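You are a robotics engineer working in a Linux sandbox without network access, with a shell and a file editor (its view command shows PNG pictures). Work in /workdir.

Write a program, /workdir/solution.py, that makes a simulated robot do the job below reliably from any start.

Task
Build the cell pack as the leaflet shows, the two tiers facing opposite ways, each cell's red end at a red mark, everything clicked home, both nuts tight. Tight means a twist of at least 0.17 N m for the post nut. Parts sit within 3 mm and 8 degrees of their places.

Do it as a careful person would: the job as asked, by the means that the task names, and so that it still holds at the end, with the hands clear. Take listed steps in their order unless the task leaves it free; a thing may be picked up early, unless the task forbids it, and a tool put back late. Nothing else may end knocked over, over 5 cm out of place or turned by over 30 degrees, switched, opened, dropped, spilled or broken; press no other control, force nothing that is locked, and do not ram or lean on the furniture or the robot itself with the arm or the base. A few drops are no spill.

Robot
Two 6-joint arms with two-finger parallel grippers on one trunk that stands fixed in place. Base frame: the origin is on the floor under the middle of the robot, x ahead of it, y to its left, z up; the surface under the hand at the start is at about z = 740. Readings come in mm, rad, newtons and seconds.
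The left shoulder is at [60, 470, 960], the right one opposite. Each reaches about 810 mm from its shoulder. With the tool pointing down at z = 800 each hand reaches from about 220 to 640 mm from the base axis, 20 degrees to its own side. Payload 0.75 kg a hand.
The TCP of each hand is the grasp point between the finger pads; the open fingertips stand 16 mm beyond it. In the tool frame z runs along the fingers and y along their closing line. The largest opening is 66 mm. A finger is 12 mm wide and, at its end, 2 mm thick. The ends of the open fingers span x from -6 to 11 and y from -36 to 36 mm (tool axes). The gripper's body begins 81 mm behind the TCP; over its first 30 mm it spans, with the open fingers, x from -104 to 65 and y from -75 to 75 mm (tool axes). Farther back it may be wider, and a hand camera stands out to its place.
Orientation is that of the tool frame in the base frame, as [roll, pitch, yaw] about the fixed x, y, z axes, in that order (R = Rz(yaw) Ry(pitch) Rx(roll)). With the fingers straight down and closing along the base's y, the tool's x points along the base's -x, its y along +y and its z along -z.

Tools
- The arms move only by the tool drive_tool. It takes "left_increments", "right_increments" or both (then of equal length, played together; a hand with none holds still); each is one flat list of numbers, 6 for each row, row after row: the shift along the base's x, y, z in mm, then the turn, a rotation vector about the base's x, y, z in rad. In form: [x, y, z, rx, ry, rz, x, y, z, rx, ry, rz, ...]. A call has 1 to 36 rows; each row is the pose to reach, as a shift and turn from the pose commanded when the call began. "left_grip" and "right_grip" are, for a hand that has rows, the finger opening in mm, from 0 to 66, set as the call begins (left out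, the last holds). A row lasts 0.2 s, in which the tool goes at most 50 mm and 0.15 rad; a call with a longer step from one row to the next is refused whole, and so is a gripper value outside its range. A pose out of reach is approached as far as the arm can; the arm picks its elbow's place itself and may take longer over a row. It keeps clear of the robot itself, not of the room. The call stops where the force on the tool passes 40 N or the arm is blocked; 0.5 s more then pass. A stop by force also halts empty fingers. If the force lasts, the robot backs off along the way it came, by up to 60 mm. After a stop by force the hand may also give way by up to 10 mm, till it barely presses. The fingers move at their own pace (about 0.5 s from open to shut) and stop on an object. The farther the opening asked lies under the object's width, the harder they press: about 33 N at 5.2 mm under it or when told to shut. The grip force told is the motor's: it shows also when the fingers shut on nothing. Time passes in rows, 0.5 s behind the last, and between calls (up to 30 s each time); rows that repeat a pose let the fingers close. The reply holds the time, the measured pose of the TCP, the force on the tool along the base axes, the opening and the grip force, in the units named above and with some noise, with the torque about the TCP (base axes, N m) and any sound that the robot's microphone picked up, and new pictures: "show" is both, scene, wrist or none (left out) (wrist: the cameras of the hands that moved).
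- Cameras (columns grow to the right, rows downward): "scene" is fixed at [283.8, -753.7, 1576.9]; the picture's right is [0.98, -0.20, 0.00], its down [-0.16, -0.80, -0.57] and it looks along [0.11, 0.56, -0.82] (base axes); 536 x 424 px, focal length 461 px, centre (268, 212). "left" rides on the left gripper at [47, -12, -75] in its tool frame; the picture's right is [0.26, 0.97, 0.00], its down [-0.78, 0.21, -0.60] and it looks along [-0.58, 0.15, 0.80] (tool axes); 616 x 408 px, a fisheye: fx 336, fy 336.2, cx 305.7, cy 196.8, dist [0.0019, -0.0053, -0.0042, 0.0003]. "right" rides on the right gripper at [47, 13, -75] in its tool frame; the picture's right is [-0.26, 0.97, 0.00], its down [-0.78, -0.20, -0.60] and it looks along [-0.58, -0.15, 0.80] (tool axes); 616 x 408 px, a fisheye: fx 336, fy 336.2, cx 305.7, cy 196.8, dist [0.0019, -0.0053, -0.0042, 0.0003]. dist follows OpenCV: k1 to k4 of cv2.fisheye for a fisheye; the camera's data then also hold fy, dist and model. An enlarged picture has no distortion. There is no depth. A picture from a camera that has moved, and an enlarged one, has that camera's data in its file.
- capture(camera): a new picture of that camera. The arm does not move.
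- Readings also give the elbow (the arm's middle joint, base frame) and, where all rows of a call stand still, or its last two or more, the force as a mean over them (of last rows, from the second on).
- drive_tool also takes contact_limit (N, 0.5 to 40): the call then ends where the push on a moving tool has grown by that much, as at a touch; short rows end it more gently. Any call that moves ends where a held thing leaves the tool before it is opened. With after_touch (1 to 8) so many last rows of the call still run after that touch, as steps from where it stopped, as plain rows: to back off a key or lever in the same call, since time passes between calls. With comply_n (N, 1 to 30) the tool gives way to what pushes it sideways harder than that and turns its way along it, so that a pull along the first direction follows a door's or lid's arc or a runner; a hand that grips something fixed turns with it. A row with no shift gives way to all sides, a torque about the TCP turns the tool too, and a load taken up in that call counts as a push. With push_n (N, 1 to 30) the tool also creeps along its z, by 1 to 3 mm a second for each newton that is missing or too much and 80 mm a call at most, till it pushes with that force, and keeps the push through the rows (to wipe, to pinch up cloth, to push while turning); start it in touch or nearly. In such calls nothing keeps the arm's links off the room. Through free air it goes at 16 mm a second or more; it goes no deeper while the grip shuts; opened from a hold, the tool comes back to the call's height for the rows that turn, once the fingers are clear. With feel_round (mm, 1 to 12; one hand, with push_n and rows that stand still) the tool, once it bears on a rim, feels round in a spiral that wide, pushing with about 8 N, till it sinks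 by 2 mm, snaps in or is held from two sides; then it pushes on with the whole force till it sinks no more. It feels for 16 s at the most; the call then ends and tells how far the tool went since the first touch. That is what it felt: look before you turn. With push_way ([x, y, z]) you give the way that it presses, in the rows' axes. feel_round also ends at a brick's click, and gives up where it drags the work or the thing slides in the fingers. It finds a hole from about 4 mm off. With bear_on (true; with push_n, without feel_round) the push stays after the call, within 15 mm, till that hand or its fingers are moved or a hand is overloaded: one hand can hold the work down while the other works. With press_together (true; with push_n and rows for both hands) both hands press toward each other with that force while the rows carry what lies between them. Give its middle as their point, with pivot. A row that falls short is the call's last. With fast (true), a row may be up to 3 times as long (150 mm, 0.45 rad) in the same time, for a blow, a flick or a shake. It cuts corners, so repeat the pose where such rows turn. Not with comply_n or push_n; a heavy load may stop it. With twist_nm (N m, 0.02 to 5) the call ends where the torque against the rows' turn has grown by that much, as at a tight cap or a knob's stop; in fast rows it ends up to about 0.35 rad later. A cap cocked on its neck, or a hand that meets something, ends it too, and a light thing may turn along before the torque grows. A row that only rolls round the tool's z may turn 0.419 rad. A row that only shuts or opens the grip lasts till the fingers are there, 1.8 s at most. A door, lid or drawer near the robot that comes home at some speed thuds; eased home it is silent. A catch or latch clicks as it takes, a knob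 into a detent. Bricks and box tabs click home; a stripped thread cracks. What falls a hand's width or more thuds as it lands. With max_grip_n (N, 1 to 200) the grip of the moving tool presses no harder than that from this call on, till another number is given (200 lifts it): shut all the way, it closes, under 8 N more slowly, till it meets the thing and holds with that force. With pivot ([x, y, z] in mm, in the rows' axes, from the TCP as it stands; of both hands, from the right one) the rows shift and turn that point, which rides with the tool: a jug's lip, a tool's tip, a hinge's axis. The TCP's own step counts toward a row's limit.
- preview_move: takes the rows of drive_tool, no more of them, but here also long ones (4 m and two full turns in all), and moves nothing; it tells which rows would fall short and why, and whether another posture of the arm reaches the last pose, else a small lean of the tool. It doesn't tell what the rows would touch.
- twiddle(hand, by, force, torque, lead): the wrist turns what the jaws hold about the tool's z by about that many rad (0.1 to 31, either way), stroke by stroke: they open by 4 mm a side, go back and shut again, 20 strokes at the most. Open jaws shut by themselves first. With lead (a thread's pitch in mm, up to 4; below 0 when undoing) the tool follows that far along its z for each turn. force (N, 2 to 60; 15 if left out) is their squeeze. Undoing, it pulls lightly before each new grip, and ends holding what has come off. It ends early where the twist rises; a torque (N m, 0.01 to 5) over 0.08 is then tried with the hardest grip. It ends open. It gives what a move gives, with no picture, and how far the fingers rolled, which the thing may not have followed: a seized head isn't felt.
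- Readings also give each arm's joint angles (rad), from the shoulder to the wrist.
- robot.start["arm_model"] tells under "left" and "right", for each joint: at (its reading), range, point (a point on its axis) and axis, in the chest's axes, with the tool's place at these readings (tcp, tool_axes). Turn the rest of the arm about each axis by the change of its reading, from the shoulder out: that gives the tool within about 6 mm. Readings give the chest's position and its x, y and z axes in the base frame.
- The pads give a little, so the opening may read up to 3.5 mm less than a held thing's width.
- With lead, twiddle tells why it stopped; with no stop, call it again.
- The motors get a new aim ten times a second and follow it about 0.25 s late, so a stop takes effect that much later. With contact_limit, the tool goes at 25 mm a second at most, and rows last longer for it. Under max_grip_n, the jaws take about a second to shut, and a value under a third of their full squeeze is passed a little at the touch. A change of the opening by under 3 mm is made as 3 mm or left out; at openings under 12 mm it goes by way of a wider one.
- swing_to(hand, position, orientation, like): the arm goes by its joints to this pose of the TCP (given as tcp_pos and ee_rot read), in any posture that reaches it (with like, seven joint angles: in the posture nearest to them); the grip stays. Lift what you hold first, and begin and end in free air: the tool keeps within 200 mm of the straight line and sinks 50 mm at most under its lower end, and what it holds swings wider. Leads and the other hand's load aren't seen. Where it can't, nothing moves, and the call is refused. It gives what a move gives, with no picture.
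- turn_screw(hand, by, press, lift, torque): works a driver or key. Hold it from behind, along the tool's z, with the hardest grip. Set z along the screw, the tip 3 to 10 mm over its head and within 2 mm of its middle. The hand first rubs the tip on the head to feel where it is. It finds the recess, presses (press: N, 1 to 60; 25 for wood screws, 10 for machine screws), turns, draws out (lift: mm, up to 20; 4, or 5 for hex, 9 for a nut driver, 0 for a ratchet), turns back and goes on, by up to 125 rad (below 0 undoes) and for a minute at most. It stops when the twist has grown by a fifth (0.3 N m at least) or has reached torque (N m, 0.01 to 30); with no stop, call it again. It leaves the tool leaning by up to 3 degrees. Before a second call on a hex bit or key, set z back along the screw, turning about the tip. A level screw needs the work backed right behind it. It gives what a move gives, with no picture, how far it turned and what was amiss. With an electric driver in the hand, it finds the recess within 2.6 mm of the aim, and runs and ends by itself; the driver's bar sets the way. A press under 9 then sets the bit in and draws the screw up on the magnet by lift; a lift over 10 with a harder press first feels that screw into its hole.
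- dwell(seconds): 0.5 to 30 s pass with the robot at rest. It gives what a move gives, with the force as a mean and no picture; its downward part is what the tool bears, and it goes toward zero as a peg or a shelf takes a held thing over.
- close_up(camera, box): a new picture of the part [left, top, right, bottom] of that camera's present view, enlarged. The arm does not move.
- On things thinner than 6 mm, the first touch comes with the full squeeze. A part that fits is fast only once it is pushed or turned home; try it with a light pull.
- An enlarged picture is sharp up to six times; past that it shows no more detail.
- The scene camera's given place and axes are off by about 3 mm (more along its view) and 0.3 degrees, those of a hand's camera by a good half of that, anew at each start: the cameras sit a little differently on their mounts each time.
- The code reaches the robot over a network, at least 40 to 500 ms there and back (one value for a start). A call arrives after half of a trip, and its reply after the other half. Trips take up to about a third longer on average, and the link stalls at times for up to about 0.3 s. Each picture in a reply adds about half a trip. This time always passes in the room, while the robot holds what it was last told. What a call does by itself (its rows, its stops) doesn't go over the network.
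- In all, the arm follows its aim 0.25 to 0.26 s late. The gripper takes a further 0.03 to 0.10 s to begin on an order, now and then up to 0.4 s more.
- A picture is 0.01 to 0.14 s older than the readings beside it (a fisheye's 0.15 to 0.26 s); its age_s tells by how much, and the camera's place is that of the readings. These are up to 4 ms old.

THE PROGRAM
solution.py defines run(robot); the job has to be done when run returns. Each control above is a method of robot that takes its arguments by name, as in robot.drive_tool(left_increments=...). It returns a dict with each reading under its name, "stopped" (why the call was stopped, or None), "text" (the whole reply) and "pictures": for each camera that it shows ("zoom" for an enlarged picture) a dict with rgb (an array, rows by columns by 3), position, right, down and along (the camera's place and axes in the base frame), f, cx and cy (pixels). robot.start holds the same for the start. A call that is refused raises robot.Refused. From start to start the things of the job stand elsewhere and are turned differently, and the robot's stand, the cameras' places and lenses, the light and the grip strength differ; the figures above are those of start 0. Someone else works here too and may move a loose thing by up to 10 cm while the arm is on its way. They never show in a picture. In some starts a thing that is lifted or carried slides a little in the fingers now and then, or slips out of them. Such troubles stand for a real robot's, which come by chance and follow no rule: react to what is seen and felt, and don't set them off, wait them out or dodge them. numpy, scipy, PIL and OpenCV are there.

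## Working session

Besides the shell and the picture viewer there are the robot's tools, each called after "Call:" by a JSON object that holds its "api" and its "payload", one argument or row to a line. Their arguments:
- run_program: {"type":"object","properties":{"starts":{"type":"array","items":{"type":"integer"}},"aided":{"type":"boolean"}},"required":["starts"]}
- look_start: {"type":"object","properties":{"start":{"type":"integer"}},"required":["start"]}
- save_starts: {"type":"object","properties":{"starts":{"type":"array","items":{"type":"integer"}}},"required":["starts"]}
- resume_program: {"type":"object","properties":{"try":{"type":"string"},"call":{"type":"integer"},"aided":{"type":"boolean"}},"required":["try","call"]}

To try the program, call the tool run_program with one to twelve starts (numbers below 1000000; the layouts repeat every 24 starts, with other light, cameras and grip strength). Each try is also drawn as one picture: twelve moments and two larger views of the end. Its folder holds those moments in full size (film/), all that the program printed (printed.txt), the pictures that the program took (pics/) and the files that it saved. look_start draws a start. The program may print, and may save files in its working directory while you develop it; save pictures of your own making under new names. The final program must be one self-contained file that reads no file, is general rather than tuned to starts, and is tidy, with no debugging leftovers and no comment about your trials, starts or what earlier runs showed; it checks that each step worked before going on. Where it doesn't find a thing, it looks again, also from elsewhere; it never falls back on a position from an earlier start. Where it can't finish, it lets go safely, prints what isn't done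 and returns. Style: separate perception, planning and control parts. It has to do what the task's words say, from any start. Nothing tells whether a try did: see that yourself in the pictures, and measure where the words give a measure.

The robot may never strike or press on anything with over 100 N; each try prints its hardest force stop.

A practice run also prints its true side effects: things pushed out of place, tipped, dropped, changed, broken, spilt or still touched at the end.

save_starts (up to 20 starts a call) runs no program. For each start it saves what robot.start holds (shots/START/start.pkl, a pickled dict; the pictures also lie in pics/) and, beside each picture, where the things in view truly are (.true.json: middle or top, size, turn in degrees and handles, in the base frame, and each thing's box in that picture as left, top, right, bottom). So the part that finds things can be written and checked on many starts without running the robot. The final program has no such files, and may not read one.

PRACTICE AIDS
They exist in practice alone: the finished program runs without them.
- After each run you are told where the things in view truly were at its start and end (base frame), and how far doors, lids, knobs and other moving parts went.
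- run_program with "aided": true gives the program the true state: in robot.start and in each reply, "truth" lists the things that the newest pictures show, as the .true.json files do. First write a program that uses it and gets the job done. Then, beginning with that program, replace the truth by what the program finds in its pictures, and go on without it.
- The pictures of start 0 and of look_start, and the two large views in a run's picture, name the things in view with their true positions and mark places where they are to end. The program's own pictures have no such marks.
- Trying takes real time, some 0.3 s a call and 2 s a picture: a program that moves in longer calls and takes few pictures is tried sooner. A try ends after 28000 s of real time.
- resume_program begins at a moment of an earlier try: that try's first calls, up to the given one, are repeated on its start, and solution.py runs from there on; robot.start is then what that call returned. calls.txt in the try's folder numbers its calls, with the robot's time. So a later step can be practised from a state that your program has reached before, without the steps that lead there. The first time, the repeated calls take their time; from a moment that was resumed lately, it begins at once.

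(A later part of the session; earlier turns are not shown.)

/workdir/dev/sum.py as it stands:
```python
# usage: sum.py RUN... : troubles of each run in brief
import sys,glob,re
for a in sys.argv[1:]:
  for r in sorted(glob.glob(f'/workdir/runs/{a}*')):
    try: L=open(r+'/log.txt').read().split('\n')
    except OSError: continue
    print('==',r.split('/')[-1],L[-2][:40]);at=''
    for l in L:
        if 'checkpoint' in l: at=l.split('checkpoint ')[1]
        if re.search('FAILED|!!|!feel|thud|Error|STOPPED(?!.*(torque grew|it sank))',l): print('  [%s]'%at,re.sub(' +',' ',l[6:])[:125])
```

Call:
{"api": "run_program", "payload": {
  "starts": [72,87,85,77,73,74,78,81,83,84,89,90]
}}

```text
start 72: the program ran to its end; ended at 2291 s after 1256 calls; force stops 1, the hardest at 40 N; side effects: none; picture: runs/050_start72/film.png
truly, at the start (base frame, mm): pack base middle [520.0, -122.0, 782.0], turned -91.0 degrees; upper cell holder middle [527.0, 148.0, 761.0], turned 89.0 degrees; fuse deck middle [519.0, -392.0, 767.0], turned -91.0 degrees; lithium cell middle [333.0, 23.0, 759.0], turned 10.0 degrees; lithium cell middle [442.0, 91.0, 759.0], turned 15.0 degrees; lithium cell middle [377.0, 131.0, 759.0], turned 89.0 degrees; lithium cell middle [266.0, 127.0, 749.0], turned 0.0 degrees; lithium cell middle [334.0, 272.0, 759.0], turned 149.0 degrees; lithium cell middle [427.0, 278.0, 759.0], turned -144.0 degrees; lithium cell middle [308.0, -295.0, 759.0], turned -87.0 degrees; lithium cell middle [370.0, -332.0, 759.0], turned -91.0 degrees; lithium cell middle [255.0, -393.0, 749.0], turned 32.0 degrees; lithium cell middle [369.0, -408.0, 759.0], turned -91.0 degrees; lithium cell middle [441.0, -463.0, 759.0], turned 166.0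 degrees; lithium cell middle [291.0, -506.0, 749.0], turned 177.0 degrees; post nut middle [401.0, -210.0, 758.0], turned 174.0 degrees
truly, at the end (base frame, mm): pack base middle [482.0, -7.0, 782.0], turned -90.0 degrees; upper cell holder middle [485.0, -7.0, 791.0], turned 90.0 degrees; fuse deck middle [485.0, -7.0, 812.0], turned -90.0 degrees; lithium cell middle [484.0, 67.0, 792.0], turned 90.0 degrees; lithium cell middle [484.0, 66.0, 769.0], turned -90.0 degrees; post nut middle [485.0, -106.0, 816.0], turned -94.0 degrees; green blade fuse middle [485.0, -26.0, 827.0], turned 90.0 degrees; fuse hood middle [485.0, -7.0, 828.0], turned -90.0 degrees; arming link middle [458.0, -63.0, 825.0], turned 90.0 degrees; purple t-shirt middle [604.0, -691.0, 786.0], its own corners (two of the hem, then the upper outer ends) [[702.0, -734.0, 742.0], [670.0, -715.0, 741.0], [700.0, -652.0, 771.0], [700.0, -665.0, 744.0]], the middle of its top edge [545.0, -670.0, 819.0], 12% lying open
Trouble: the cell slipped out of the fingers.
built

start 87: the program ran to its end; ended at 2953 s after 1521 calls; force stops 0; side effects: none; picture: runs/050_start87/film.png
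truly, at the start (base frame, mm): pack base middle [569.0, -15.0, 782.0], turned -89.0 degrees; upper cell holder middle [568.0, 256.0, 761.0], turned 91.0 degrees; fuse deck middle [576.0, -284.0, 767.0], turned -89.0 degrees; lithium cell middle [420.0, 158.0, 759.0], turned -89.0 degrees; lithium cell middle [419.0, 196.0, 759.0], turned -89.0 degrees; lithium cell middle [328.0, 260.0, 749.0], turned 145.0 degrees; lithium cell middle [418.0, 272.0, 759.0], turned -89.0 degrees; lithium cell middle [418.0, 310.0, 759.0], turned 91.0 degrees; lithium cell middle [302.0, 322.0, 749.0], turned 58.0 degrees; lithium cell middle [425.0, -192.0, 759.0], turned 91.0 degrees; lithium cell middle [340.0, -250.0, 749.0], turned -3.0 degrees; lithium cell middle [426.0, -268.0, 759.0], turned -89.0 degrees; lithium cell middle [488.0, -331.0, 759.0], turned 97.0 degrees; lithium cell middle [496.0, -427.0, 756.0], turned -9.0 degrees; lithium cell middle [405.0, -382.0, 761.0], turned 106.0 degrees; post nut middle [378.0, -86.0, 758.0], turned -148.0 degrees
truly, at the end (base frame, mm): pack base middle [462.0, 8.0, 782.0], turned -89.0 degrees; upper cell holder middle [466.0, 8.0, 791.0], turned 91.0 degrees; fuse deck middle [464.0, 8.0, 812.0], turned -89.0 degrees; post nut middle [464.0, 107.0, 816.0], turned 59.0 degrees; post nut middle [466.0, -91.0, 816.0], turned 179.0 degrees; yellow blade fuse middle [464.0, 27.0, 827.0], turned 91.0 degrees; green blade fuse middle [464.0, -11.0, 827.0], turned 91.0 degrees; fuse hood middle [464.0, 8.0, 828.0], turned -89.0 degrees; arming link middle [437.0, -49.0, 825.0], turned 91.0 degrees; purple t-shirt middle [654.0, -591.0, 786.0], its own corners (two of the hem, then the upper outer ends) [[752.0, -634.0, 742.0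], [720.0, -615.0, 741.0], [750.0, -552.0, 771.0], [750.0, -565.0, 744.0]], the middle of its top edge [595.0, -570.0, 819.0], 12% lying open
Trouble: the plug does not go into its place.
built

start 85: the program ran to its end; ended at 2285 s after 1246 calls; force stops 1, the hardest at 40 N; side effects: none; picture: runs/050_start85/film.png
truly, at the start (base frame, mm): pack base middle [576.0, -111.0, 782.0], turned -90.0 degrees; upper cell holder middle [578.0, 159.0, 761.0], turned 90.0 degrees; fuse deck middle [581.0, -381.0, 767.0], turned -90.0 degrees; lithium cell middle [333.0, 74.0, 749.0], turned -15.0 degrees; lithium cell middle [445.0, 65.0, 760.0], turned -103.0 degrees; lithium cell middle [428.0, 139.0, 759.0], turned 90.0 degrees; lithium cell middle [402.0, 177.0, 759.0], turned -89.0 degrees; lithium cell middle [428.0, 215.0, 759.0], turned 90.0 degrees; lithium cell middle [384.0, 397.0, 749.0], turned 117.0 degrees; lithium cell middle [430.0, -287.0, 759.0], turned 90.0 degrees; lithium cell middle [447.0, -325.0, 759.0], turned -86.0 degrees; lithium cell middle [430.0, -363.0, 759.0], turned -90.0 degrees; lithium cell middle [335.0, -356.0, 749.0], turned 3.0 degrees; lithium cell middle [329.0, -448.0, 749.0], turned -60.0 degrees; lithium cell middle [490.0, -431.0, 759.0], turned 6.0 degrees; post nut middle [335.0, -193.0, 748.0], turned 132.0 degrees
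truly, at the end (base frame, mm): pack base middle [509.0, 8.0, 782.0], turned -91.0 degrees; upper cell holder middle [511.0, 9.0, 791.0], turned 89.0 degrees; fuse deck middle [513.0, 9.0, 812.0], turned -91.0 degrees; post nut middle [513.0, 107.0, 816.0], turned -163.0 degrees; post nut middle [511.0, -91.0, 816.0], turned -61.0 degrees; yellow blade fuse middle [513.0, 28.0, 827.0], turned 90.0 degrees; green blade fuse middle [393.0, -103.0, 754.0], turned 151.0 degrees; fuse hood middle [418.0, -214.0, 760.0], turned 60.0 degrees; arming link middle [498.0, 182.0, 755.0], turned 150.0 degrees; purple t-shirt middle [654.0, -691.0, 786.0], its own corners (two of the hem, then the upper outer ends) [[752.0, -733.0, 742.0], [720.0, -715.0, 741.0], [751.0, -651.0, 771.0], [750.0, -665.0, 744.0]], the middle of its top edge [596.0, -669.0, 819.0], 12% lying open
Trouble: no hand can get at the green fuse.
Trouble: no hand can get at the green fuse.
Trouble: no hand can get at the green fuse.
Trouble: no hand can get at the green fuse.
Trouble: no hand can get at the green fuse.
Trouble: no hand can get at the green fuse.
gave up at green fuse

start 77: the program ran to its end; ended at 2461 s after 1320 calls; force stops 1, the hardest at 40 N; side effects: none; picture: runs/050_start77/film.png
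truly, at the start (base frame, mm): pack base middle [528.0, -57.0, 782.0], turned -89.0 degrees; upper cell holder middle [526.0, 213.0, 761.0], turned 91.0 degrees; fuse deck middle [536.0, -327.0, 767.0], turned -89.0 degrees; lithium cell middle [378.0, 115.0, 759.0], turned -89.0 degrees; lithium cell middle [452.0, 124.0, 759.0], turned 172.0 degrees; lithium cell middle [377.0, 191.0, 759.0], turned 91.0 degrees; lithium cell middle [376.0, 229.0, 759.0], turned -89.0 degrees; lithium cell middle [389.0, 398.0, 749.0], turned 90.0 degrees; lithium cell middle [375.0, 305.0, 759.0], turned 91.0 degrees; lithium cell middle [326.0, -215.0, 759.0], turned -123.0 degrees; lithium cell middle [385.0, -272.0, 759.0], turned -89.0 degrees; lithium cell middle [309.0, -331.0, 755.0], turned -119.0 degrees; lithium cell middle [261.0, -362.0, 749.0], turned -35.0 degrees; lithium cell middle [387.0, -386.0, 759.0], turned 91.0 degrees; lithium cell middle [459.0, -416.0, 759.0], turned 157.0 degrees; post nut middle [352.0, -112.0, 758.0], turned -77.0 degrees
truly, at the end (base frame, mm): pack base middle [475.0, -8.0, 782.0], turned -90.0 degrees; upper cell holder middle [478.0, -7.0, 791.0], turned 91.0 degrees; fuse deck middle [477.0, -7.0, 812.0], turned -90.0 degrees; lithium cell middle [478.0, -82.0, 769.0], turned -90.0 degrees; post nut middle [478.0, 91.0, 816.0], turned 42.0 degrees; post nut middle [478.0, -107.0, 816.0], turned 123.0 degrees; yellow blade fuse middle [477.0, 12.0, 827.0], turned 90.0 degrees; green blade fuse middle [477.0, -27.0, 828.0], turned 90.0 degrees; fuse hood middle [477.0, -7.0, 828.0], turned 90.0 degrees; arming link middle [449.0, -63.0, 825.0], turned 90.0 degrees; purple t-shirt middle [604.0, -641.0, 786.0], its own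 corners (two of the hem, then the upper outer ends) [[702.0, -683.0, 742.0], [670.0, -665.0, 741.0], [701.0, -601.0, 771.0], [700.0, -615.0, 744.0]], the middle of its top edge [545.0, -619.0, 819.0], 12% lying open
Trouble: the cover is not where it was.
Trouble: the green fuse slipped out of the fingers.
built

start 73: the program ran to its end; ended at 2003 s after 1201 calls; force stops 0; side effects: none; picture: runs/050_start73/film.png
truly, at the start (base frame, mm): pack base middle [527.0, 53.0, 782.0], turned -89.0 degrees; upper cell holder middle [525.0, 323.0, 761.0], turned 91.0 degrees; fuse deck middle [534.0, -217.0, 767.0], turned -89.0 degrees; lithium cell middle [346.0, 184.0, 759.0], turned -116.0 degrees; lithium cell middle [287.0, 288.0, 749.0], turned 152.0 degrees; lithium cell middle [445.0, 235.0, 759.0], turned 7.0 degrees; lithium cell middle [443.0, 354.0, 759.0], turned -7.0 degrees; lithium cell middle [374.0, 378.0, 759.0], turned 91.0 degrees; lithium cell middle [373.0, 416.0, 759.0], turned 91.0 degrees; lithium cell middle [383.0, -124.0, 759.0], turned 91.0 degrees; lithium cell middle [274.0, -161.0, 749.0], turned -44.0 degrees; lithium cell middle [384.0, -200.0, 759.0], turned -89.0 degrees; lithium cell middle [307.0, -259.0, 755.0], turned 86.0 degrees; lithium cell middle [455.0, -225.0, 759.0], turned -13.0 degrees; lithium cell middle [381.0, -437.0, 749.0], turned -120.0 degrees; post nut middle [306.0, 33.0, 751.0], turned 90.0 degrees
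truly, at the end (base frame, mm): pack base middle [465.0, 27.0, 782.0], turned -91.0 degrees; upper cell holder middle [467.0, 27.0, 791.0], turned 89.0 degrees; fuse deck middle [468.0, 26.0, 812.0], turned -91.0 degrees; post nut middle [470.0, 126.0, 816.0], turned -16.0 degrees; post nut middle [466.0, -72.0, 816.0], turned 63.0 degrees; yellow blade fuse middle [468.0, 45.0, 827.0], turned 89.0 degrees; green blade fuse middle [467.0, 7.0, 827.0], turned 89.0 degrees; fuse hood middle [468.0, 26.0, 828.0], turned -91.0 degrees; arming link middle [439.0, -30.0, 825.0], turned 89.0 degrees; purple t-shirt middle [604.0, -541.0, 786.0], its own corners (two of the hem, then the upper outer ends) [[702.0, -583.0, 742.0], [670.0, -565.0, 741.0], [701.0, -501.0, 771.0], [700.0, -515.0, 744.0]], the middle of its top edge [545.0, -519.0, 819.0], 12% lying open
built

start 74: the program ran to its end; ended at 2022 s after 1206 calls; force stops 1, the hardest at 40 N; side effects: none; picture: runs/050_start74/film.png
truly, at the start (base frame, mm): pack base middle [526.0, -103.0, 782.0], turned -89.0 degrees; upper cell holder middle [523.0, 167.0, 761.0], turned 91.0 degrees; fuse deck middle [534.0, -373.0, 767.0], turned -89.0 degrees; lithium cell middle [425.0, 45.0, 759.0], turned -16.0 degrees; lithium cell middle [281.0, 53.0, 749.0], turned -7.0 degrees; lithium cell middle [256.0, 145.0, 749.0], turned 170.0 degrees; lithium cell middle [373.0, 184.0, 759.0], turned -89.0 degrees; lithium cell middle [372.0, 222.0, 759.0], turned 91.0 degrees; lithium cell middle [328.0, 279.0, 759.0], turned 144.0 degrees; lithium cell middle [382.0, -280.0, 759.0], turned 91.0 degrees; lithium cell middle [269.0, -315.0, 749.0], turned -165.0 degrees; lithium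 cell middle [389.0, -318.0, 759.0], turned -89.0 degrees; lithium cell middle [291.0, -352.0, 749.0], turned -55.0 degrees; lithium cell middle [385.0, -432.0, 759.0], turned 91.0 degrees; lithium cell middle [363.0, -500.0, 759.0], turned -77.0 degrees; post nut middle [420.0, -180.0, 758.0], turned -148.0 degrees
truly, at the end (base frame, mm): pack base middle [469.0, 2.0, 782.0], turned -89.0 degrees; upper cell holder middle [471.0, 1.0, 791.0], turned 91.0 degrees; fuse deck middle [473.0, 2.0, 812.0], turned -89.0 degrees; post nut middle [470.0, 101.0, 816.0], turned 171.0 degrees; post nut middle [473.0, -97.0, 816.0], turned 132.0 degrees; green blade fuse middle [473.0, -17.0, 827.0], turned 91.0 degrees; fuse hood middle [473.0, 2.0, 828.0], turned -89.0 degrees; arming link middle [446.0, -55.0, 825.0], turned 91.0 degrees; purple t-shirt middle [604.0, -691.0, 786.0], its own corners (two of the hem, then the upper outer ends) [[702.0, -734.0, 742.0], [670.0, -715.0, 741.0], [700.0, -652.0, 771.0], [700.0, -665.0, 744.0]], the middle of its top edge [545.0, -670.0, 819.0], 12% lying open
Trouble: the cover is not where it was.
built

start 78: the program ran to its end; ended at 3006 s after 1715 calls; force stops 9, the hardest at 49 N; side effects: none; picture: runs/050_start78/film.png
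truly, at the start (base frame, mm): pack base middle [571.0, 54.0, 782.0], turned -91.0 degrees; upper cell holder middle [576.0, 323.0, 761.0], turned 89.0 degrees; fuse deck middle [571.0, -216.0, 767.0], turned -91.0 degrees; lithium cell middle [345.0, 181.0, 749.0], turned -15.0 degrees; lithium cell middle [426.0, 268.0, 759.0], turned -91.0 degrees; lithium cell middle [354.0, 299.0, 749.0], turned 0.0 degrees; lithium cell middle [427.0, 344.0, 759.0], turned -91.0 degrees; lithium cell middle [500.0, 374.0, 759.0], turned -171.0 degrees; lithium cell middle [382.0, 430.0, 759.0], turned 18.0 degrees; lithium cell middle [303.0, -45.0, 749.0], turned -42.0 degrees; lithium cell middle [421.0, -158.0, 759.0], turned -91.0 degrees; lithium cell middle [336.0, -168.0, 749.0], turned 172.0 degrees; lithium cell middle [338.0, -287.0, 749.0], turned -22.0 degrees; lithium cell middle [420.0, -272.0, 759.0], turned 89.0 degrees; lithium cell middle [420.0, -310.0, 759.0], turned -91.0 degrees; post nut middle [333.0, 29.0, 748.0], turned 104.0 degrees
truly, at the end (base frame, mm): pack base middle [462.0, 8.0, 782.0], turned -91.0 degrees; upper cell holder middle [465.0, 7.0, 791.0], turned 89.0 degrees; fuse deck middle [464.0, 7.0, 812.0], turned -91.0 degrees; post nut middle [466.0, 106.0, 816.0], turned -106.0 degrees; post nut middle [463.0, -91.0, 816.0], turned -44.0 degrees; yellow blade fuse middle [464.0, 26.0, 827.0], turned 89.0 degrees; green blade fuse middle [464.0, -13.0, 828.0], turned 89.0 degrees; fuse hood middle [464.0, 7.0, 828.0], turned 89.0 degrees; arming link middle [400.0, -21.0, 758.0], turned -1.0 degrees; purple t-shirt middle [654.0, -541.0, 786.0], its own corners (two of the hem, then the upper outer ends) [[752.0, -584.0, 742.0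], [720.0, -565.0, 741.0], [750.0, -502.0, 771.0], [750.0, -515.0, 744.0]], the middle of its top edge [595.0, -520.0, 819.0], 12% lying open
Trouble: the cell slipped out of the fingers.
Trouble: the green fuse is not home.
Trouble: the green fuse is not home.
Trouble: the plug does not sit in its place.
Trouble: no hand can get at the plug.
Trouble: no hand can get at the plug.
Trouble: no hand can get at the plug.
Trouble: no hand can get at the plug.
Trouble: no hand can get at the plug.
gave up at plug

start 81: the program ran to its end; ended at 1986 s after 1205 calls; force stops 0; side effects: none; picture: runs/050_start81/film.png
truly, at the start (base frame, mm): pack base middle [528.0, -42.0, 782.0], turned -89.0 degrees; upper cell holder middle [526.0, 228.0, 761.0], turned 91.0 degrees; fuse deck middle [535.0, -312.0, 767.0], turned -89.0 degrees; lithium cell middle [381.0, 95.0, 759.0], turned -132.0 degrees; lithium cell middle [377.0, 169.0, 759.0], turned -89.0 degrees; lithium cell middle [262.0, 222.0, 749.0], turned 132.0 degrees; lithium cell middle [316.0, 274.0, 759.0], turned -57.0 degrees; lithium cell middle [319.0, 414.0, 749.0], turned -89.0 degrees; lithium cell middle [408.0, 303.0, 759.0], turned 91.0 degrees; lithium cell middle [384.0, -219.0, 759.0], turned 91.0 degrees; lithium cell middle [384.0, -257.0, 759.0], turned -89.0 degrees; lithium cell middle [385.0, -295.0, 759.0], turned -89.0 degrees; lithium cell middle [385.0, -333.0, 759.0], turned -89.0 degrees; lithium cell middle [386.0, -371.0, 759.0], turned 91.0 degrees; lithium cell middle [448.0, -440.0, 759.0], turned 162.0 degrees; post nut middle [409.0, -63.0, 758.0], turned -30.0 degrees
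truly, at the end (base frame, mm): pack base middle [491.0, -3.0, 782.0], turned -93.0 degrees; upper cell holder middle [493.0, -2.0, 791.0], turned 87.0 degrees; fuse deck middle [494.0, -4.0, 812.0], turned -93.0 degrees; post nut middle [499.0, 96.0, 816.0], turned -41.0 degrees; post nut middle [488.0, -102.0, 816.0], turned 35.0 degrees; yellow blade fuse middle [495.0, 15.0, 827.0], turned 87.0 degrees; green blade fuse middle [492.0, -23.0, 827.0], turned 87.0 degrees; fuse hood middle [494.0, -4.0, 828.0], turned -93.0 degrees; arming link middle [462.0, -58.0, 825.0], turned 87.0 degrees; purple t-shirt middle [604.0, -641.0, 786.0], its own corners (two of the hem, then the upper outer ends) [[702.0, -684.0, 742.0], [670.0, -665.0, 741.0], [700.0, -602.0, 771.0], [700.0, -615.0, 744.0]], the middle of its top edge [545.0, -620.0, 819.0], 12% lying open
built

start 83: the program ran to its end; ended at 2606 s after 1528 calls; force stops 1, the hardest at 40 N; side effects: none; picture: runs/050_start83/film.png
truly, at the start (base frame, mm): pack base middle [565.0, -76.0, 782.0], turned -90.0 degrees; upper cell holder middle [569.0, 194.0, 761.0], turned 90.0 degrees; fuse deck middle [567.0, -346.0, 767.0], turned -90.0 degrees; lithium cell middle [452.0, 16.0, 759.0], turned -100.0 degrees; lithium cell middle [421.0, 103.0, 759.0], turned -179.0 degrees; lithium cell middle [468.0, 86.0, 759.0], turned -75.0 degrees; lithium cell middle [429.0, 187.0, 761.0], turned -61.0 degrees; lithium cell middle [420.0, 251.0, 759.0], turned 90.0 degrees; lithium cell middle [420.0, 289.0, 759.0], turned 90.0 degrees; lithium cell middle [418.0, -251.0, 759.0], turned 90.0 degrees; lithium cell middle [303.0, -360.0, 749.0], turned -137.0 degrees; lithium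 cell middle [417.0, -327.0, 759.0], turned -90.0 degrees; lithium cell middle [417.0, -365.0, 759.0], turned -90.0 degrees; lithium cell middle [417.0, -403.0, 759.0], turned 90.0 degrees; lithium cell middle [417.0, -441.0, 759.0], turned -90.0 degrees; post nut middle [338.0, -81.0, 748.0], turned -153.0 degrees
truly, at the end (base frame, mm): pack base middle [498.0, 10.0, 782.0], turned -91.0 degrees; upper cell holder middle [501.0, 10.0, 791.0], turned 88.0 degrees; fuse deck middle [501.0, 10.0, 812.0], turned -91.0 degrees; post nut middle [503.0, 109.0, 816.0], turned -139.0 degrees; post nut middle [499.0, -89.0, 816.0], turned 177.0 degrees; yellow blade fuse middle [501.0, 29.0, 827.0], turned 88.0 degrees; green blade fuse middle [500.0, -9.0, 828.0], turned 89.0 degrees; fuse hood middle [501.0, 10.0, 828.0], turned -91.0 degrees; arming link middle [471.0, -46.0, 825.0], turned 88.0 degrees; purple t-shirt middle [654.0, -691.0, 786.0], its own corners (two of the hem, then the upper outer ends) [[752.0, -734.0, 742.0], [720.0, -715.0, 741.0], [750.0, -652.0, 771.0], [750.0, -665.0, 744.0]], the middle of its top edge [595.0, -670.0, 819.0], 12% lying open
Trouble: no hand can get at the plug.
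Trouble: no hand can get at the plug.
Trouble: no hand can get at the plug.
built

start 84: the program ran to its end; ended at 2174 s after 1223 calls; force stops 0; side effects: none; picture: runs/050_start84/film.png
truly, at the start (base frame, mm): pack base middle [574.0, -103.0, 782.0], turned -90.0 degrees; upper cell holder middle [577.0, 167.0, 761.0], turned 90.0 degrees; fuse deck middle [578.0, -373.0, 767.0], turned -90.0 degrees; lithium cell middle [395.0, 44.0, 759.0], turned 70.0 degrees; lithium cell middle [482.0, 73.0, 759.0], turned 51.0 degrees; lithium cell middle [330.0, 140.0, 749.0], turned -149.0 degrees; lithium cell middle [427.0, 186.0, 759.0], turned -90.0 degrees; lithium cell middle [482.0, 273.0, 759.0], turned 153.0 degrees; lithium cell middle [410.0, 295.0, 759.0], turned -122.0 degrees; lithium cell middle [428.0, -278.0, 759.0], turned 90.0 degrees; lithium cell middle [428.0, -316.0, 759.0], turned -90.0 degrees; lithium cell middle [506.0, -313.0, 759.0], turned -1.0 degrees; lithium cell middle [428.0, -392.0, 759.0], turned -90.0 degrees; lithium cell middle [467.0, -525.0, 749.0], turned -95.0 degrees; lithium cell middle [330.0, -476.0, 749.0], turned 46.0 degrees; post nut middle [380.0, -160.0, 758.0], turned 79.0 degrees
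truly, at the end (base frame, mm): pack base middle [506.0, 2.0, 782.0], turned -92.0 degrees; upper cell holder middle [508.0, 2.0, 791.0], turned 88.0 degrees; fuse deck middle [508.0, 1.0, 812.0], turned -92.0 degrees; post nut middle [512.0, 100.0, 816.0], turned -24.0 degrees; post nut middle [505.0, -97.0, 816.0], turned 6.0 degrees; yellow blade fuse middle [508.0, 20.0, 827.0], turned 88.0 degrees; green blade fuse middle [507.0, -18.0, 827.0], turned 88.0 degrees; fuse hood middle [508.0, 1.0, 828.0], turned 88.0 degrees; arming link middle [478.0, -54.0, 825.0], turned 88.0 degrees; purple t-shirt middle [654.0, -691.0, 786.0], its own corners (two of the hem, then the upper outer ends) [[752.0, -734.0, 742.0], [720.0, -715.0, 741.0], [750.0, -652.0, 771.0], [750.0, -665.0, 744.0]], the middle of its top edge [595.0, -670.0, 819.0], 12% lying open
built

start 89: the program ran to its end; ended at 2092 s after 1232 calls; force stops 0; side effects: none; picture: runs/050_start89/film.png
truly, at the start (base frame, mm): pack base middle [522.0, -70.0, 782.0], turned -89.0 degrees; upper cell holder middle [519.0, 200.0, 761.0], turned 91.0 degrees; fuse deck middle [530.0, -339.0, 767.0], turned -89.0 degrees; lithium cell middle [285.0, 68.0, 749.0], turned 177.0 degrees; lithium cell middle [259.0, 170.0, 749.0], turned 157.0 degrees; lithium cell middle [369.0, 179.0, 759.0], turned 91.0 degrees; lithium cell middle [282.0, 240.0, 749.0], turned -30.0 degrees; lithium cell middle [414.0, 229.0, 760.0], turned -106.0 degrees; lithium cell middle [377.0, 317.0, 759.0], turned -69.0 degrees; lithium cell middle [378.0, -247.0, 759.0], turned 91.0 degrees; lithium cell middle [440.0, -283.0, 759.0], turned -80.0 degrees; lithium cell middle [380.0, -323.0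, 759.0], turned -89.0 degrees; lithium cell middle [381.0, -361.0, 759.0], turned -89.0 degrees; lithium cell middle [382.0, -399.0, 759.0], turned 91.0 degrees; lithium cell middle [317.0, -454.0, 758.0], turned -88.0 degrees; post nut middle [410.0, -149.0, 758.0], turned 96.0 degrees
truly, at the end (base frame, mm): pack base middle [457.0, 6.0, 782.0], turned -89.0 degrees; upper cell holder middle [460.0, 7.0, 791.0], turned 91.0 degrees; fuse deck middle [459.0, 6.0, 812.0], turned -88.0 degrees; post nut middle [457.0, 105.0, 816.0], turned 86.0 degrees; post nut middle [462.0, -93.0, 816.0], turned -106.0 degrees; yellow blade fuse middle [458.0, 25.0, 827.0], turned 91.0 degrees; green blade fuse middle [459.0, -13.0, 827.0], turned 91.0 degrees; fuse hood middle [459.0, 6.0, 828.0], turned 92.0 degrees; arming link middle [432.0, -51.0, 825.0], turned 92.0 degrees; purple t-shirt middle [604.0, -641.0, 786.0], its own corners (two of the hem, then the upper outer ends) [[702.0, -684.0, 742.0], [670.0, -665.0, 741.0], [700.0, -602.0, 771.0], [700.0, -615.0, 744.0]], the middle of its top edge [545.0, -620.0, 819.0], 12% lying open
built

start 90: the program ran to its end; ended at 2415 s after 1295 calls; force stops 0; side effects: none; picture: runs/050_start90/film.png
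truly, at the start (base frame, mm): pack base middle [516.0, 23.0, 782.0], turned -91.0 degrees; upper cell holder middle [523.0, 292.0, 761.0], turned 89.0 degrees; fuse deck middle [515.0, -247.0, 767.0], turned -91.0 degrees; lithium cell middle [372.0, 200.0, 759.0], turned -91.0 degrees; lithium cell middle [373.0, 238.0, 759.0], turned -91.0 degrees; lithium cell middle [344.0, 276.0, 759.0], turned -91.0 degrees; lithium cell middle [374.0, 314.0, 759.0], turned -91.0 degrees; lithium cell middle [448.0, 406.0, 759.0], turned -18.0 degrees; lithium cell middle [354.0, 352.0, 760.0], turned 97.0 degrees; lithium cell middle [286.0, -157.0, 755.0], turned 89.0 degrees; lithium cell middle [426.0, -115.0, 759.0], turned 161.0 degrees; lithium cell middle [366.0, -226.0, 759.0], turned -91.0 degrees; lithium cell middle [441.0, -261.0, 759.0], turned -8.0 degrees; lithium cell middle [364.0, -302.0, 759.0], turned 89.0 degrees; lithium cell middle [288.0, -293.0, 749.0], turned 13.0 degrees; post nut middle [383.0, -29.0, 758.0], turned -16.0 degrees
truly, at the end (base frame, mm): pack base middle [432.0, -5.0, 782.0], turned -94.0 degrees; upper cell holder middle [434.0, -6.0, 791.0], turned 86.0 degrees; fuse deck middle [434.0, -6.0, 812.0], turned -94.0 degrees; post nut middle [429.0, -104.0, 816.0], turned 6.0 degrees; post nut middle [442.0, 94.0, 816.0], turned -65.0 degrees; yellow blade fuse middle [436.0, 13.0, 827.0], turned 86.0 degrees; green blade fuse middle [433.0, -25.0, 827.0], turned 86.0 degrees; fuse hood middle [434.0, -6.0, 828.0], turned -94.0 degrees; arming link middle [403.0, -60.0, 825.0], turned 86.0 degrees; purple t-shirt middle [604.0, -541.0, 786.0], its own corners (two of the hem, then the upper outer ends) [[702.0, -583.0,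 742.0], [670.0, -565.0, 741.0], [701.0, -501.0, 771.0], [700.0, -515.0, 744.0]], the middle of its top edge [545.0, -519.0, 819.0], 12% lying open
built
```

```bash
cd /workdir; python3 dev/sum.py 050 | cut -c1-125
```

```text
== 050_start72  2291 c1256 == checkpoint away
  [] c58 !! survey 0 220
  [looked] c195 STOPPED drive_tool stopped in row 9 (right hand): the force on the tool passed its limit at 40 N (the reading
  [lower cell 3] c386 STOPPED drive_tool stopped in row 9 (left hand): the held thing left the tool; the commanded pose is no
  [lower cell 3] c386 FAILED the cell slipped out of the fingers
  [lower cell 3] c392 !! look_for cell(466 109 830 y51 e98)
== 050_start73  2003 c1201 == checkpoint away
  [] c56 !! survey 0 220
== 050_start74  2022 c1206 == checkpoint away
  [] c57 !! survey 0 220
  [looked] c175 !! clarify cove(418 -106 772 y91 e0)
  [looked] c189 !! look_for cove(418 -106 772 y91 e0)
  [looked] c225 FAILED the cover is not where it was
  [right nut] c1061 !feel [ 0.26 0.2 -3. 0.68 -0.97 -0.33]
  [green fuse] c1157 STOPPED drive_tool stopped in row 5 (right hand): the force on the tool passed its limit at 40 N (the re
  [cover] c1192 !feel [ 0.89 0.79 -5.24 0.43 -1.11 -0.69]
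== 050_start77  2461 c1320 == checkpoint away
  [] c56 !! survey 0 220
  [looked] c173 !! clarify cove(422 -58 772 y91 e0)
  [looked] c187 !! look_for cove(422 -58 772 y91 e0)
  [looked] c214 FAILED the cover is not where it was
  [right nut] c1085 !feel [ 1.02 -0.62 -3.43 -0.95 -1.87 1.42]
  [yellow fuse] c1115 STOPPED drive_tool stopped in row 15 (right hand): the held thing left the tool; the commanded pose is 
  [yellow fuse] c1115 text ['heard: thud']
  [yellow fuse] c1115 FAILED the green fuse slipped out of the fingers
  [yellow fuse] c1122 !! look_for gree(231 65 945 y-88 e80)
  [yellow fuse] c1133 !! survey 0 380
  [yellow fuse] c1211 STOPPED drive_tool stopped in row 3 (right hand): the force on the tool passed its limit at 40 N (the r
  [cover] c1305 !feel [-2.06 0.95 -7.95 -1.55 -3.33 -0.21]
== 050_start78  3006 c1715 FAILED plug
  [] c56 !! survey 0 220
  [upper cell 3] c630 STOPPED drive_tool stopped in row 14 (left hand): the held thing left the tool; the commanded pose is n
  [upper cell 3] c630 FAILED the cell slipped out of the fingers
  [upper cell 3] c636 !! look_for cell(374 133 785 y13 e60)
  [yellow fuse] c1019 !! survey 0 380
  [yellow fuse] c1113 !feel [ 2.34 1.03 -2.09 0.58 -1.78 -2.18]
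  [yellow fuse] c1135 STOPPED drive_tool stopped in row 5 (right hand): the force on the tool passed its limit at 40 N (the r
  [yellow fuse] c1154 STOPPED drive_tool stopped in row 2 (right hand): the force on the tool passed its limit at 49 N (the r
  [yellow fuse] c1170 STOPPED drive_tool stopped in row 2 (right hand): the force on the tool passed its limit at 49 N (the r
  [yellow fuse] c1178 FAILED the green fuse is not home
  [yellow fuse] c1194 STOPPED drive_tool stopped in row 3 (right hand): the force on the tool passed its limit at 40 N (the r
  [yellow fuse] c1211 STOPPED drive_tool stopped in row 2 (right hand): the force on the tool passed its limit at 49 N (the r
  [yellow fuse] c1227 STOPPED drive_tool stopped in row 5 (right hand): the force on the tool passed its limit at 40 N (the r
  [yellow fuse] c1235 FAILED the green fuse is not home
  [yellow fuse] c1251 STOPPED drive_tool stopped in row 3 (right hand): the force on the tool passed its limit at 40 N (the r
  [yellow fuse] c1266 STOPPED drive_tool stopped in row 5 (right hand): the force on the tool passed its limit at 40 N (the r
  [yellow fuse] c1282 STOPPED drive_tool stopped in row 2 (right hand): the force on the tool passed its limit at 49 N (the r
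  [green fuse] c1291 !! clarify cove(498 228 763 y90 e0)
  [green fuse] c1304 !! look_for cove(498 228 763 y90 e0)
  [cover] c1545 FAILED the plug does not sit in its place
  [cover] c1555 !! clarify plug(434 -54 833 y88 e29)
  [cover] c1555 !! look_for plug(434 -54 833 y88 e29)
  [cover] c1564 !! shoved plug(399 -30 758 y11 e21) False plug(399 -30 758 y11 e21)
  [cover] c1564 !! clarify plug(399 -30 758 y11 e21)
  [cover] c1573 !! shoved plug(399 -31 757 y83 e21) False plug(399 -31 757 y83 e21)
  [cover] c1573 !! clarify plug(399 -31 757 y83 e21)
  [cover] c1578 !! shoved plug(399 -30 759 y-77 e21) False plug(399 -30 759 y-77 e21)
  [cover] c1578 !! clarify plug(399 -30 759 y-77 e21)
  [cover] c1582 !! shoved plug(398 -30 759 y-81 e21) False plug(398 -30 759 y-81 e21)
  [cover] c1582 !! clarify plug(398 -30 759 y-81 e21)
  [cover] c1586 FAILED no hand can get at the plug
  [cover] c1592 !! shoved plug(399 -31 759 y31 e24) False plug(399 -31 759 y31 e24)
  [cover] c1592 !! clarify plug(399 -31 759 y31 e24)
  [cover] c1596 !! shoved plug(399 -30 760 y91 e24) False plug(399 -30 760 y91 e24)
  [cover] c1596 !! clarify plug(399 -30 760 y91 e24)
  [cover] c1600 !! shoved plug(398 -30 759 y-146 e24) False plug(398 -30 759 y-146 e24)
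  [cover] c1600 !! clarify plug(398 -30 759 y-146 e24)
  [cover] c1609 !! shoved plug(399 -30 759 y89 e24) False plug(399 -30 759 y89 e24)
  [cover] c1609 !! clarify plug(399 -30 759 y89 e24)
  [cover] c1614 !! shoved plug(399 -30 759 y88 e24) False plug(399 -30 759 y88 e24)
  [cover] c1614 !! clarify plug(399 -30 759 y88 e24)
  [cover] c1618 FAILED no hand can get at the plug
  [cover] c1624 !! shoved plug(399 -30 759 y-25 e26) False plug(399 -30 759 y-25 e26)
  [cover] c1624 !! clarify plug(399 -30 759 y-25 e26)
  [cover] c1628 !! shoved plug(399 -30 759 y12 e26) False plug(399 -30 759 y12 e26)
  [cover] c1628 !! clarify plug(399 -30 759 y12 e26)
  [cover] c1633 !! shoved plug(399 -30 760 y90 e26) False plug(399 -30 760 y90 e26)
  [cover] c1633 !! clarify plug(399 -30 760 y90 e26)
  [cover] c1637 !! shoved plug(398 -30 759 y-149 e26) False plug(398 -30 759 y-149 e26)
  [cover] c1637 !! clarify plug(398 -30 759 y-149 e26)
  [cover] c1641 !! shoved plug(398 -30 759 y16 e26) False plug(398 -30 759 y16 e26)
  [cover] c1641 !! clarify plug(398 -30 759 y16 e26)
  [cover] c1646 FAILED no hand can get at the plug
  [cover] c1652 !! shoved plug(399 -30 760 y85 e21) False plug(399 -30 760 y85 e21)
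  [cover] c1652 !! clarify plug(399 -30 760 y85 e21)
  [cover] c1656 !! shoved plug(399 -30 759 y-127 e21) False plug(399 -30 759 y-127 e21)
  [cover] c1656 !! clarify plug(399 -30 759 y-127 e21)
  [cover] c1665 !! shoved plug(399 -30 759 y88 e21) False plug(399 -30 759 y88 e21)
  [cover] c1665 !! clarify plug(399 -30 759 y88 e21)
  [cover] c1669 !! shoved plug(399 -30 759 y85 e21) False plug(399 -30 759 y85 e21)
  [cover] c1669 !! clarify plug(399 -30 759 y85 e21)
  [cover] c1673 !! shoved plug(398 -30 759 y-128 e21) False plug(398 -30 759 y-128 e21)
  [cover] c1673 !! clarify plug(398 -30 759 y-128 e21)
  [cover] c1682 FAILED no hand can get at the plug
  [cover] c1688 !! shoved plug(399 -31 759 y66 e21) False plug(399 -31 759 y66 e21)
  [cover] c1688 !! clarify plug(399 -31 759 y66 e21)
  [cover] c1692 !! shoved plug(399 -30 760 y92 e21) False plug(399 -30 760 y92 e21)
  [cover] c1692 !! clarify plug(399 -30 760 y92 e21)
  [cover] c1696 !! shoved plug(398 -30 759 y-133 e21) False plug(398 -30 759 y-133 e21)
  [cover] c1696 !! clarify plug(398 -30 759 y-133 e21)
  [cover] c1700 !! shoved plug(399 -30 758 y17 e21) False plug(399 -30 758 y17 e21)
  [cover] c1700 !! clarify plug(399 -30 758 y17 e21)
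  [cover] c1706 !! shoved plug(399 -30 760 y90 e21) False plug(399 -30 760 y90 e21)
  [cover] c1706 !! clarify plug(399 -30 760 y90 e21)
  [cover] c1710 FAILED no hand can get at the plug
  [cover] c1715 FAILED plug
== 050_start81  1986 c1205 == checkpoint away
  [] c57 !! survey 0 220
== 050_start83  2606 c1528 == checkpoint away
  [] c56 !! survey 0 220
  [right nut] c1078 !feel [-0.29 1.06 -4.32 0.41 -3.41 -0.87]
  [yellow fuse] c1128 !feel [ 3.08 -1.07 -10.32 -1.25 -1.32 -0.19]
  [yellow fuse] c1131 enter green fuse 0.00 [3.4 3.41] aside 12.5 !!
  [yellow fuse] c1159 !feel [-4.76 1.76 -7.12 -1.65 -2.63 0.14]
  [yellow fuse] c1162 enter green fuse 0.00 [9.92 9.02] aside 2.6 !!
  [yellow fuse] c1179 !feel [ 2.7 1.13 -5.78 -2.24 -2.19 1.76]
  [yellow fuse] c1186 STOPPED drive_tool stopped in row 5 (left hand): the force on the tool passed its limit at 40 N (the re
  [green fuse] c1234 !feel [ -1.45 -2.45 -14.46 1.71 -1.67 0.27]
  [cover] c1254 !! clarify plug(498 -400 755 y-100 e31)
  [cover] c1254 !! look_for plug(498 -400 755 y-100 e31)
  [cover] c1267 !! clarify plug(498 -400 755 y-100 e18)
  [cover] c1267 !! look_for plug(498 -400 755 y-100 e18)
  [cover] c1281 !! clarify plug(498 -400 755 y-99 e16)
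  [cover] c1281 !! look_for plug(498 -400 755 y-99 e16)
  [cover] c1294 !! clarify plug(498 -400 755 y-100 e16)
  [cover] c1294 !! look_for plug(498 -400 755 y-100 e16)
  [cover] c1308 !! clarify plug(498 -400 755 y-100 e20)
  [cover] c1308 !! look_for plug(498 -400 755 y-100 e20)
  [cover] c1318 FAILED no hand can get at the plug
  [cover] c1331 !! clarify plug(498 -400 755 y-99 e16)
  [cover] c1331 !! look_for plug(498 -400 755 y-99 e16)
  [cover] c1344 !! clarify plug(498 -400 755 y-100 e18)
  [cover] c1344 !! look_for plug(498 -400 755 y-100 e18)
  [cover] c1358 !! clarify plug(498 -400 755 y-100 e16)
  [cover] c1358 !! look_for plug(498 -400 755 y-100 e16)
  [cover] c1371 !! clarify plug(498 -400 755 y-100 e18)
  [cover] c1371 !! look_for plug(498 -400 755 y-100 e18)
  [cover] c1384 !! clarify plug(498 -400 755 y-99 e16)
  [cover] c1384 !! look_for plug(498 -400 755 y-99 e16)
  [cover] c1394 FAILED no hand can get at the plug
  [cover] c1408 !! clarify plug(498 -400 755 y-100 e20)
  [cover] c1408 !! look_for plug(498 -400 755 y-100 e20)
  [cover] c1422 !! clarify plug(498 -400 755 y-100 e18)
  [cover] c1422 !! look_for plug(498 -400 755 y-100 e18)
  [cover] c1435 !! clarify plug(498 -400 755 y-100 e20)
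  [cover] c1435 !! look_for plug(498 -400 755 y-100 e20)
  [cover] c1449 !! clarify plug(498 -400 755 y-100 e20)
  [cover] c1449 !! look_for plug(498 -400 755 y-100 e20)
  [cover] c1462 !! clarify plug(498 -400 755 y-99 e16)
  [cover] c1462 !! look_for plug(498 -400 755 y-99 e16)
  [cover] c1472 FAILED no hand can get at the plug
== 050_start84  2174 c1223 == checkpoint away
  [] c58 !! survey 0 220
  [cover] c1209 !feel [-2.13 -0.62 -5.48 1.17 -2. -0.53]
== 050_start85  2284 c1246 FAILED green fuse
  [] c56 !! survey 0 220
  [upper cell 6] c570 STOPPED drive_tool stopped in row 5 (left hand): the force on the tool passed its limit at 40 N (the re
  [yellow fuse] c1058 !! shoved gree(386 -111 755 y-30 e67) False gree(386 -111 755 y-30 e67)
  [yellow fuse] c1058 !! clarify gree(386 -111 755 y-30 e67)
  [yellow fuse] c1062 !! shoved gree(386 -111 754 y-30 e67) False gree(386 -111 754 y-30 e67)
  [yellow fuse] c1062 !! clarify gree(386 -111 754 y-30 e67)
  [yellow fuse] c1067 !! shoved gree(386 -111 754 y-30 e67) False gree(386 -111 754 y-30 e67)
  [yellow fuse] c1067 !! clarify gree(386 -111 754 y-30 e67)
  [yellow fuse] c1071 !! shoved gree(386 -111 754 y-30 e67) False gree(386 -111 754 y-30 e67)
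  [yellow fuse] c1071 !! clarify gree(386 -111 754 y-30 e67)
  [yellow fuse] c1075 !! shoved gree(386 -111 754 y-30 e67) False gree(386 -111 754 y-30 e67)
  [yellow fuse] c1075 !! clarify gree(386 -111 754 y-30 e67)
  [yellow fuse] c1080 FAILED no hand can get at the green fuse
  [yellow fuse] c1089 !! shoved gree(386 -111 754 y-30 e67) False gree(386 -111 754 y-30 e67)
  [yellow fuse] c1089 !! clarify gree(386 -111 754 y-30 e67)
  [yellow fuse] c1095 !! shoved gree(386 -111 754 y-30 e67) False gree(386 -111 754 y-30 e67)
  [yellow fuse] c1095 !! clarify gree(386 -111 754 y-30 e67)
  [yellow fuse] c1099 !! shoved gree(386 -111 753 y-30 e67) False gree(386 -111 753 y-30 e67)
  [yellow fuse] c1099 !! clarify gree(386 -111 753 y-30 e67)
  [yellow fuse] c1104 !! shoved gree(386 -111 754 y-30 e67) False gree(386 -111 754 y-30 e67)
  [yellow fuse] c1104 !! clarify gree(386 -111 754 y-30 e67)
  [yellow fuse] c1108 !! shoved gree(386 -111 754 y-30 e67) False gree(386 -111 754 y-30 e67)
  [yellow fuse] c1108 !! clarify gree(386 -111 754 y-30 e67)
  [yellow fuse] c1112 FAILED no hand can get at the green fuse
  [yellow fuse] c1120 !! shoved gree(386 -111 754 y-30 e67) False gree(386 -111 754 y-30 e67)
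  [yellow fuse] c1120 !! clarify gree(386 -111 754 y-30 e67)
  [yellow fuse] c1126 !! shoved gree(386 -111 754 y-30 e67) False gree(386 -111 754 y-30 e67)
  [yellow fuse] c1126 !! clarify gree(386 -111 754 y-30 e67)
  [yellow fuse] c1130 !! shoved gree(386 -111 754 y-30 e67) False gree(386 -111 754 y-30 e67)
  [yellow fuse] c1130 !! clarify gree(386 -111 754 y-30 e67)
  [yellow fuse] c1134 !! shoved gree(386 -111 754 y-30 e67) False gree(386 -111 754 y-30 e67)
  [yellow fuse] c1134 !! clarify gree(386 -111 754 y-30 e67)
  [yellow fuse] c1139 !! shoved gree(386 -111 754 y-30 e67) False gree(386 -111 754 y-30 e67)
  [yellow fuse] c1139 !! clarify gree(386 -111 754 y-30 e67)
  [yellow fuse] c1143 FAILED no hand can get at the green fuse
  [yellow fuse] c1151 !! shoved gree(386 -111 754 y-30 e67) False gree(386 -111 754 y-30 e67)
  [yellow fuse] c1151 !! clarify gree(386 -111 754 y-30 e67)
  [yellow fuse] c1157 !! shoved gree(386 -111 754 y-30 e67) False gree(386 -111 754 y-30 e67)
  [yellow fuse] c1157 !! clarify gree(386 -111 754 y-30 e67)
  [yellow fuse] c1162 !! shoved gree(386 -111 754 y-30 e67) False gree(386 -111 754 y-30 e67)
  [yellow fuse] c1162 !! clarify gree(386 -111 754 y-30 e67)
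  [yellow fuse] c1166 !! shoved gree(386 -111 754 y-30 e67) False gree(386 -111 754 y-30 e67)
  [yellow fuse] c1166 !! clarify gree(386 -111 754 y-30 e67)
  [yellow fuse] c1170 !! shoved gree(386 -111 754 y-30 e67) False gree(386 -111 754 y-30 e67)
  [yellow fuse] c1170 !! clarify gree(386 -111 754 y-30 e67)
  [yellow fuse] c1176 FAILED no hand can get at the green fuse
  [yellow fuse] c1185 !! shoved gree(386 -111 754 y-30 e67) False gree(386 -111 754 y-30 e67)
  [yellow fuse] c1185 !! clarify gree(386 -111 754 y-30 e67)
  [yellow fuse] c1191 !! shoved gree(386 -111 754 y-30 e67) False gree(386 -111 754 y-30 e67)
  [yellow fuse] c1191 !! clarify gree(386 -111 754 y-30 e67)
  [yellow fuse] c1195 !! shoved gree(386 -111 753 y-30 e67) False gree(386 -111 753 y-30 e67)
  [yellow fuse] c1195 !! clarify gree(386 -111 753 y-30 e67)
  [yellow fuse] c1200 !! shoved gree(386 -111 754 y-30 e67) False gree(386 -111 754 y-30 e67)
  [yellow fuse] c1200 !! clarify gree(386 -111 754 y-30 e67)
  [yellow fuse] c1205 !! shoved gree(386 -111 754 y-30 e67) False gree(386 -111 754 y-30 e67)
  [yellow fuse] c1205 !! clarify gree(386 -111 754 y-30 e67)
  [yellow fuse] c1209 FAILED no hand can get at the green fuse
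  [yellow fuse] c1217 !! shoved gree(386 -111 754 y-30 e67) False gree(386 -111 754 y-30 e67)
  [yellow fuse] c1217 !! clarify gree(386 -111 754 y-30 e67)
  [yellow fuse] c1223 !! shoved gree(386 -111 754 y-30 e67) False gree(386 -111 754 y-30 e67)
  [yellow fuse] c1223 !! clarify gree(386 -111 754 y-30 e67)
  [yellow fuse] c1227 !! shoved gree(386 -111 754 y-30 e67) False gree(386 -111 754 y-30 e67)
  [yellow fuse] c1227 !! clarify gree(386 -111 754 y-30 e67)
  [yellow fuse] c1231 !! shoved gree(386 -111 753 y-30 e67) False gree(386 -111 753 y-30 e67)
  [yellow fuse] c1231 !! clarify gree(386 -111 753 y-30 e67)
  [yellow fuse] c1236 !! shoved gree(386 -111 754 y-30 e67) False gree(386 -111 754 y-30 e67)
  [yellow fuse] c1236 !! clarify gree(386 -111 754 y-30 e67)
  [yellow fuse] c1241 FAILED no hand can get at the green fuse
  [yellow fuse] c1246 FAILED green fuse
== 050_start87  2953 c1521 == checkpoint away
  [] c57 !! survey 0 220
  [] c124 !! survey 0 380
  [cover] c1251 !feel [ 10.14 1.24 -11.71 -1.37 -1.13 -0.23]
  [cover] c1254 enter plug 0.00 [1.24 1.31] aside 11.0 !!
  [cover] c1280 !feel [ 7.34 -0.14 -9.43 -1.44 -1.17 -0.22]
  [cover] c1283 enter plug 0.00 [2.81 2.81] aside 7.2 !!
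  [cover] c1309 !feel [ 7.23 -0.41 -8.97 -1.44 -1.53 -0.15]
  [cover] c1312 enter plug 0.00 [2.47 2.49] aside 7.3 !!
  [cover] c1333 !feel [ 7.44 -0.06 -9.47 -1.15 -1.68 -0.29]
  [cover] c1336 enter plug 0.00 [2.28 2.24] aside 7.7 !!
  [cover] c1364 !feel [ 7. -0.58 -9.5 -1.52 -1.54 -0.07]
  [cover] c1367 enter plug 0.00 [2.17 2.15] aside 7.8 !!
  [cover] c1369 FAILED the plug does not go into its place
  [cover] c1429 !feel [-1.66 -1.1 -1.41 1.28 -2.04 1.4 ]
  [cover] c1431 enter plug 0.00 [9.71 9.75] aside 0.9 !!
  [cover] c1453 !feel [ 0.37 1.42 -0.27 1.62 -1.66 -0.85]
  [cover] c1455 enter plug 0.00 [11.24 11.38] aside 3.6 !!
  [cover] c1481 !feel [-0.87 0.12 -0.77 1.48 -1.38 -0.53]
  [cover] c1483 enter plug 0.00 [10.11 10.19] aside 1.3 !!
  [cover] c1508 !feel [-3.46 -1.72 -5.52 1.53 -1. -0.62]
== 050_start89  2092 c1232 == checkpoint away
  [] c55 !! survey 0 220
  [cover] c1197 !feel [ 2.68 4.47 0.93 1.9 -2.13 1.6 ]
  [cover] c1199 enter plug 0.00 [10.21 10.45] aside 7.2 !!
== 050_start90  2415 c1295 == checkpoint away
  [] c56 !! survey 0 220
  [fuse deck] c748 !! clarify nut(309 151 760 y0 e8)
  [fuse deck] c748 !! look_for nut(309 151 760 y0 e8)
```

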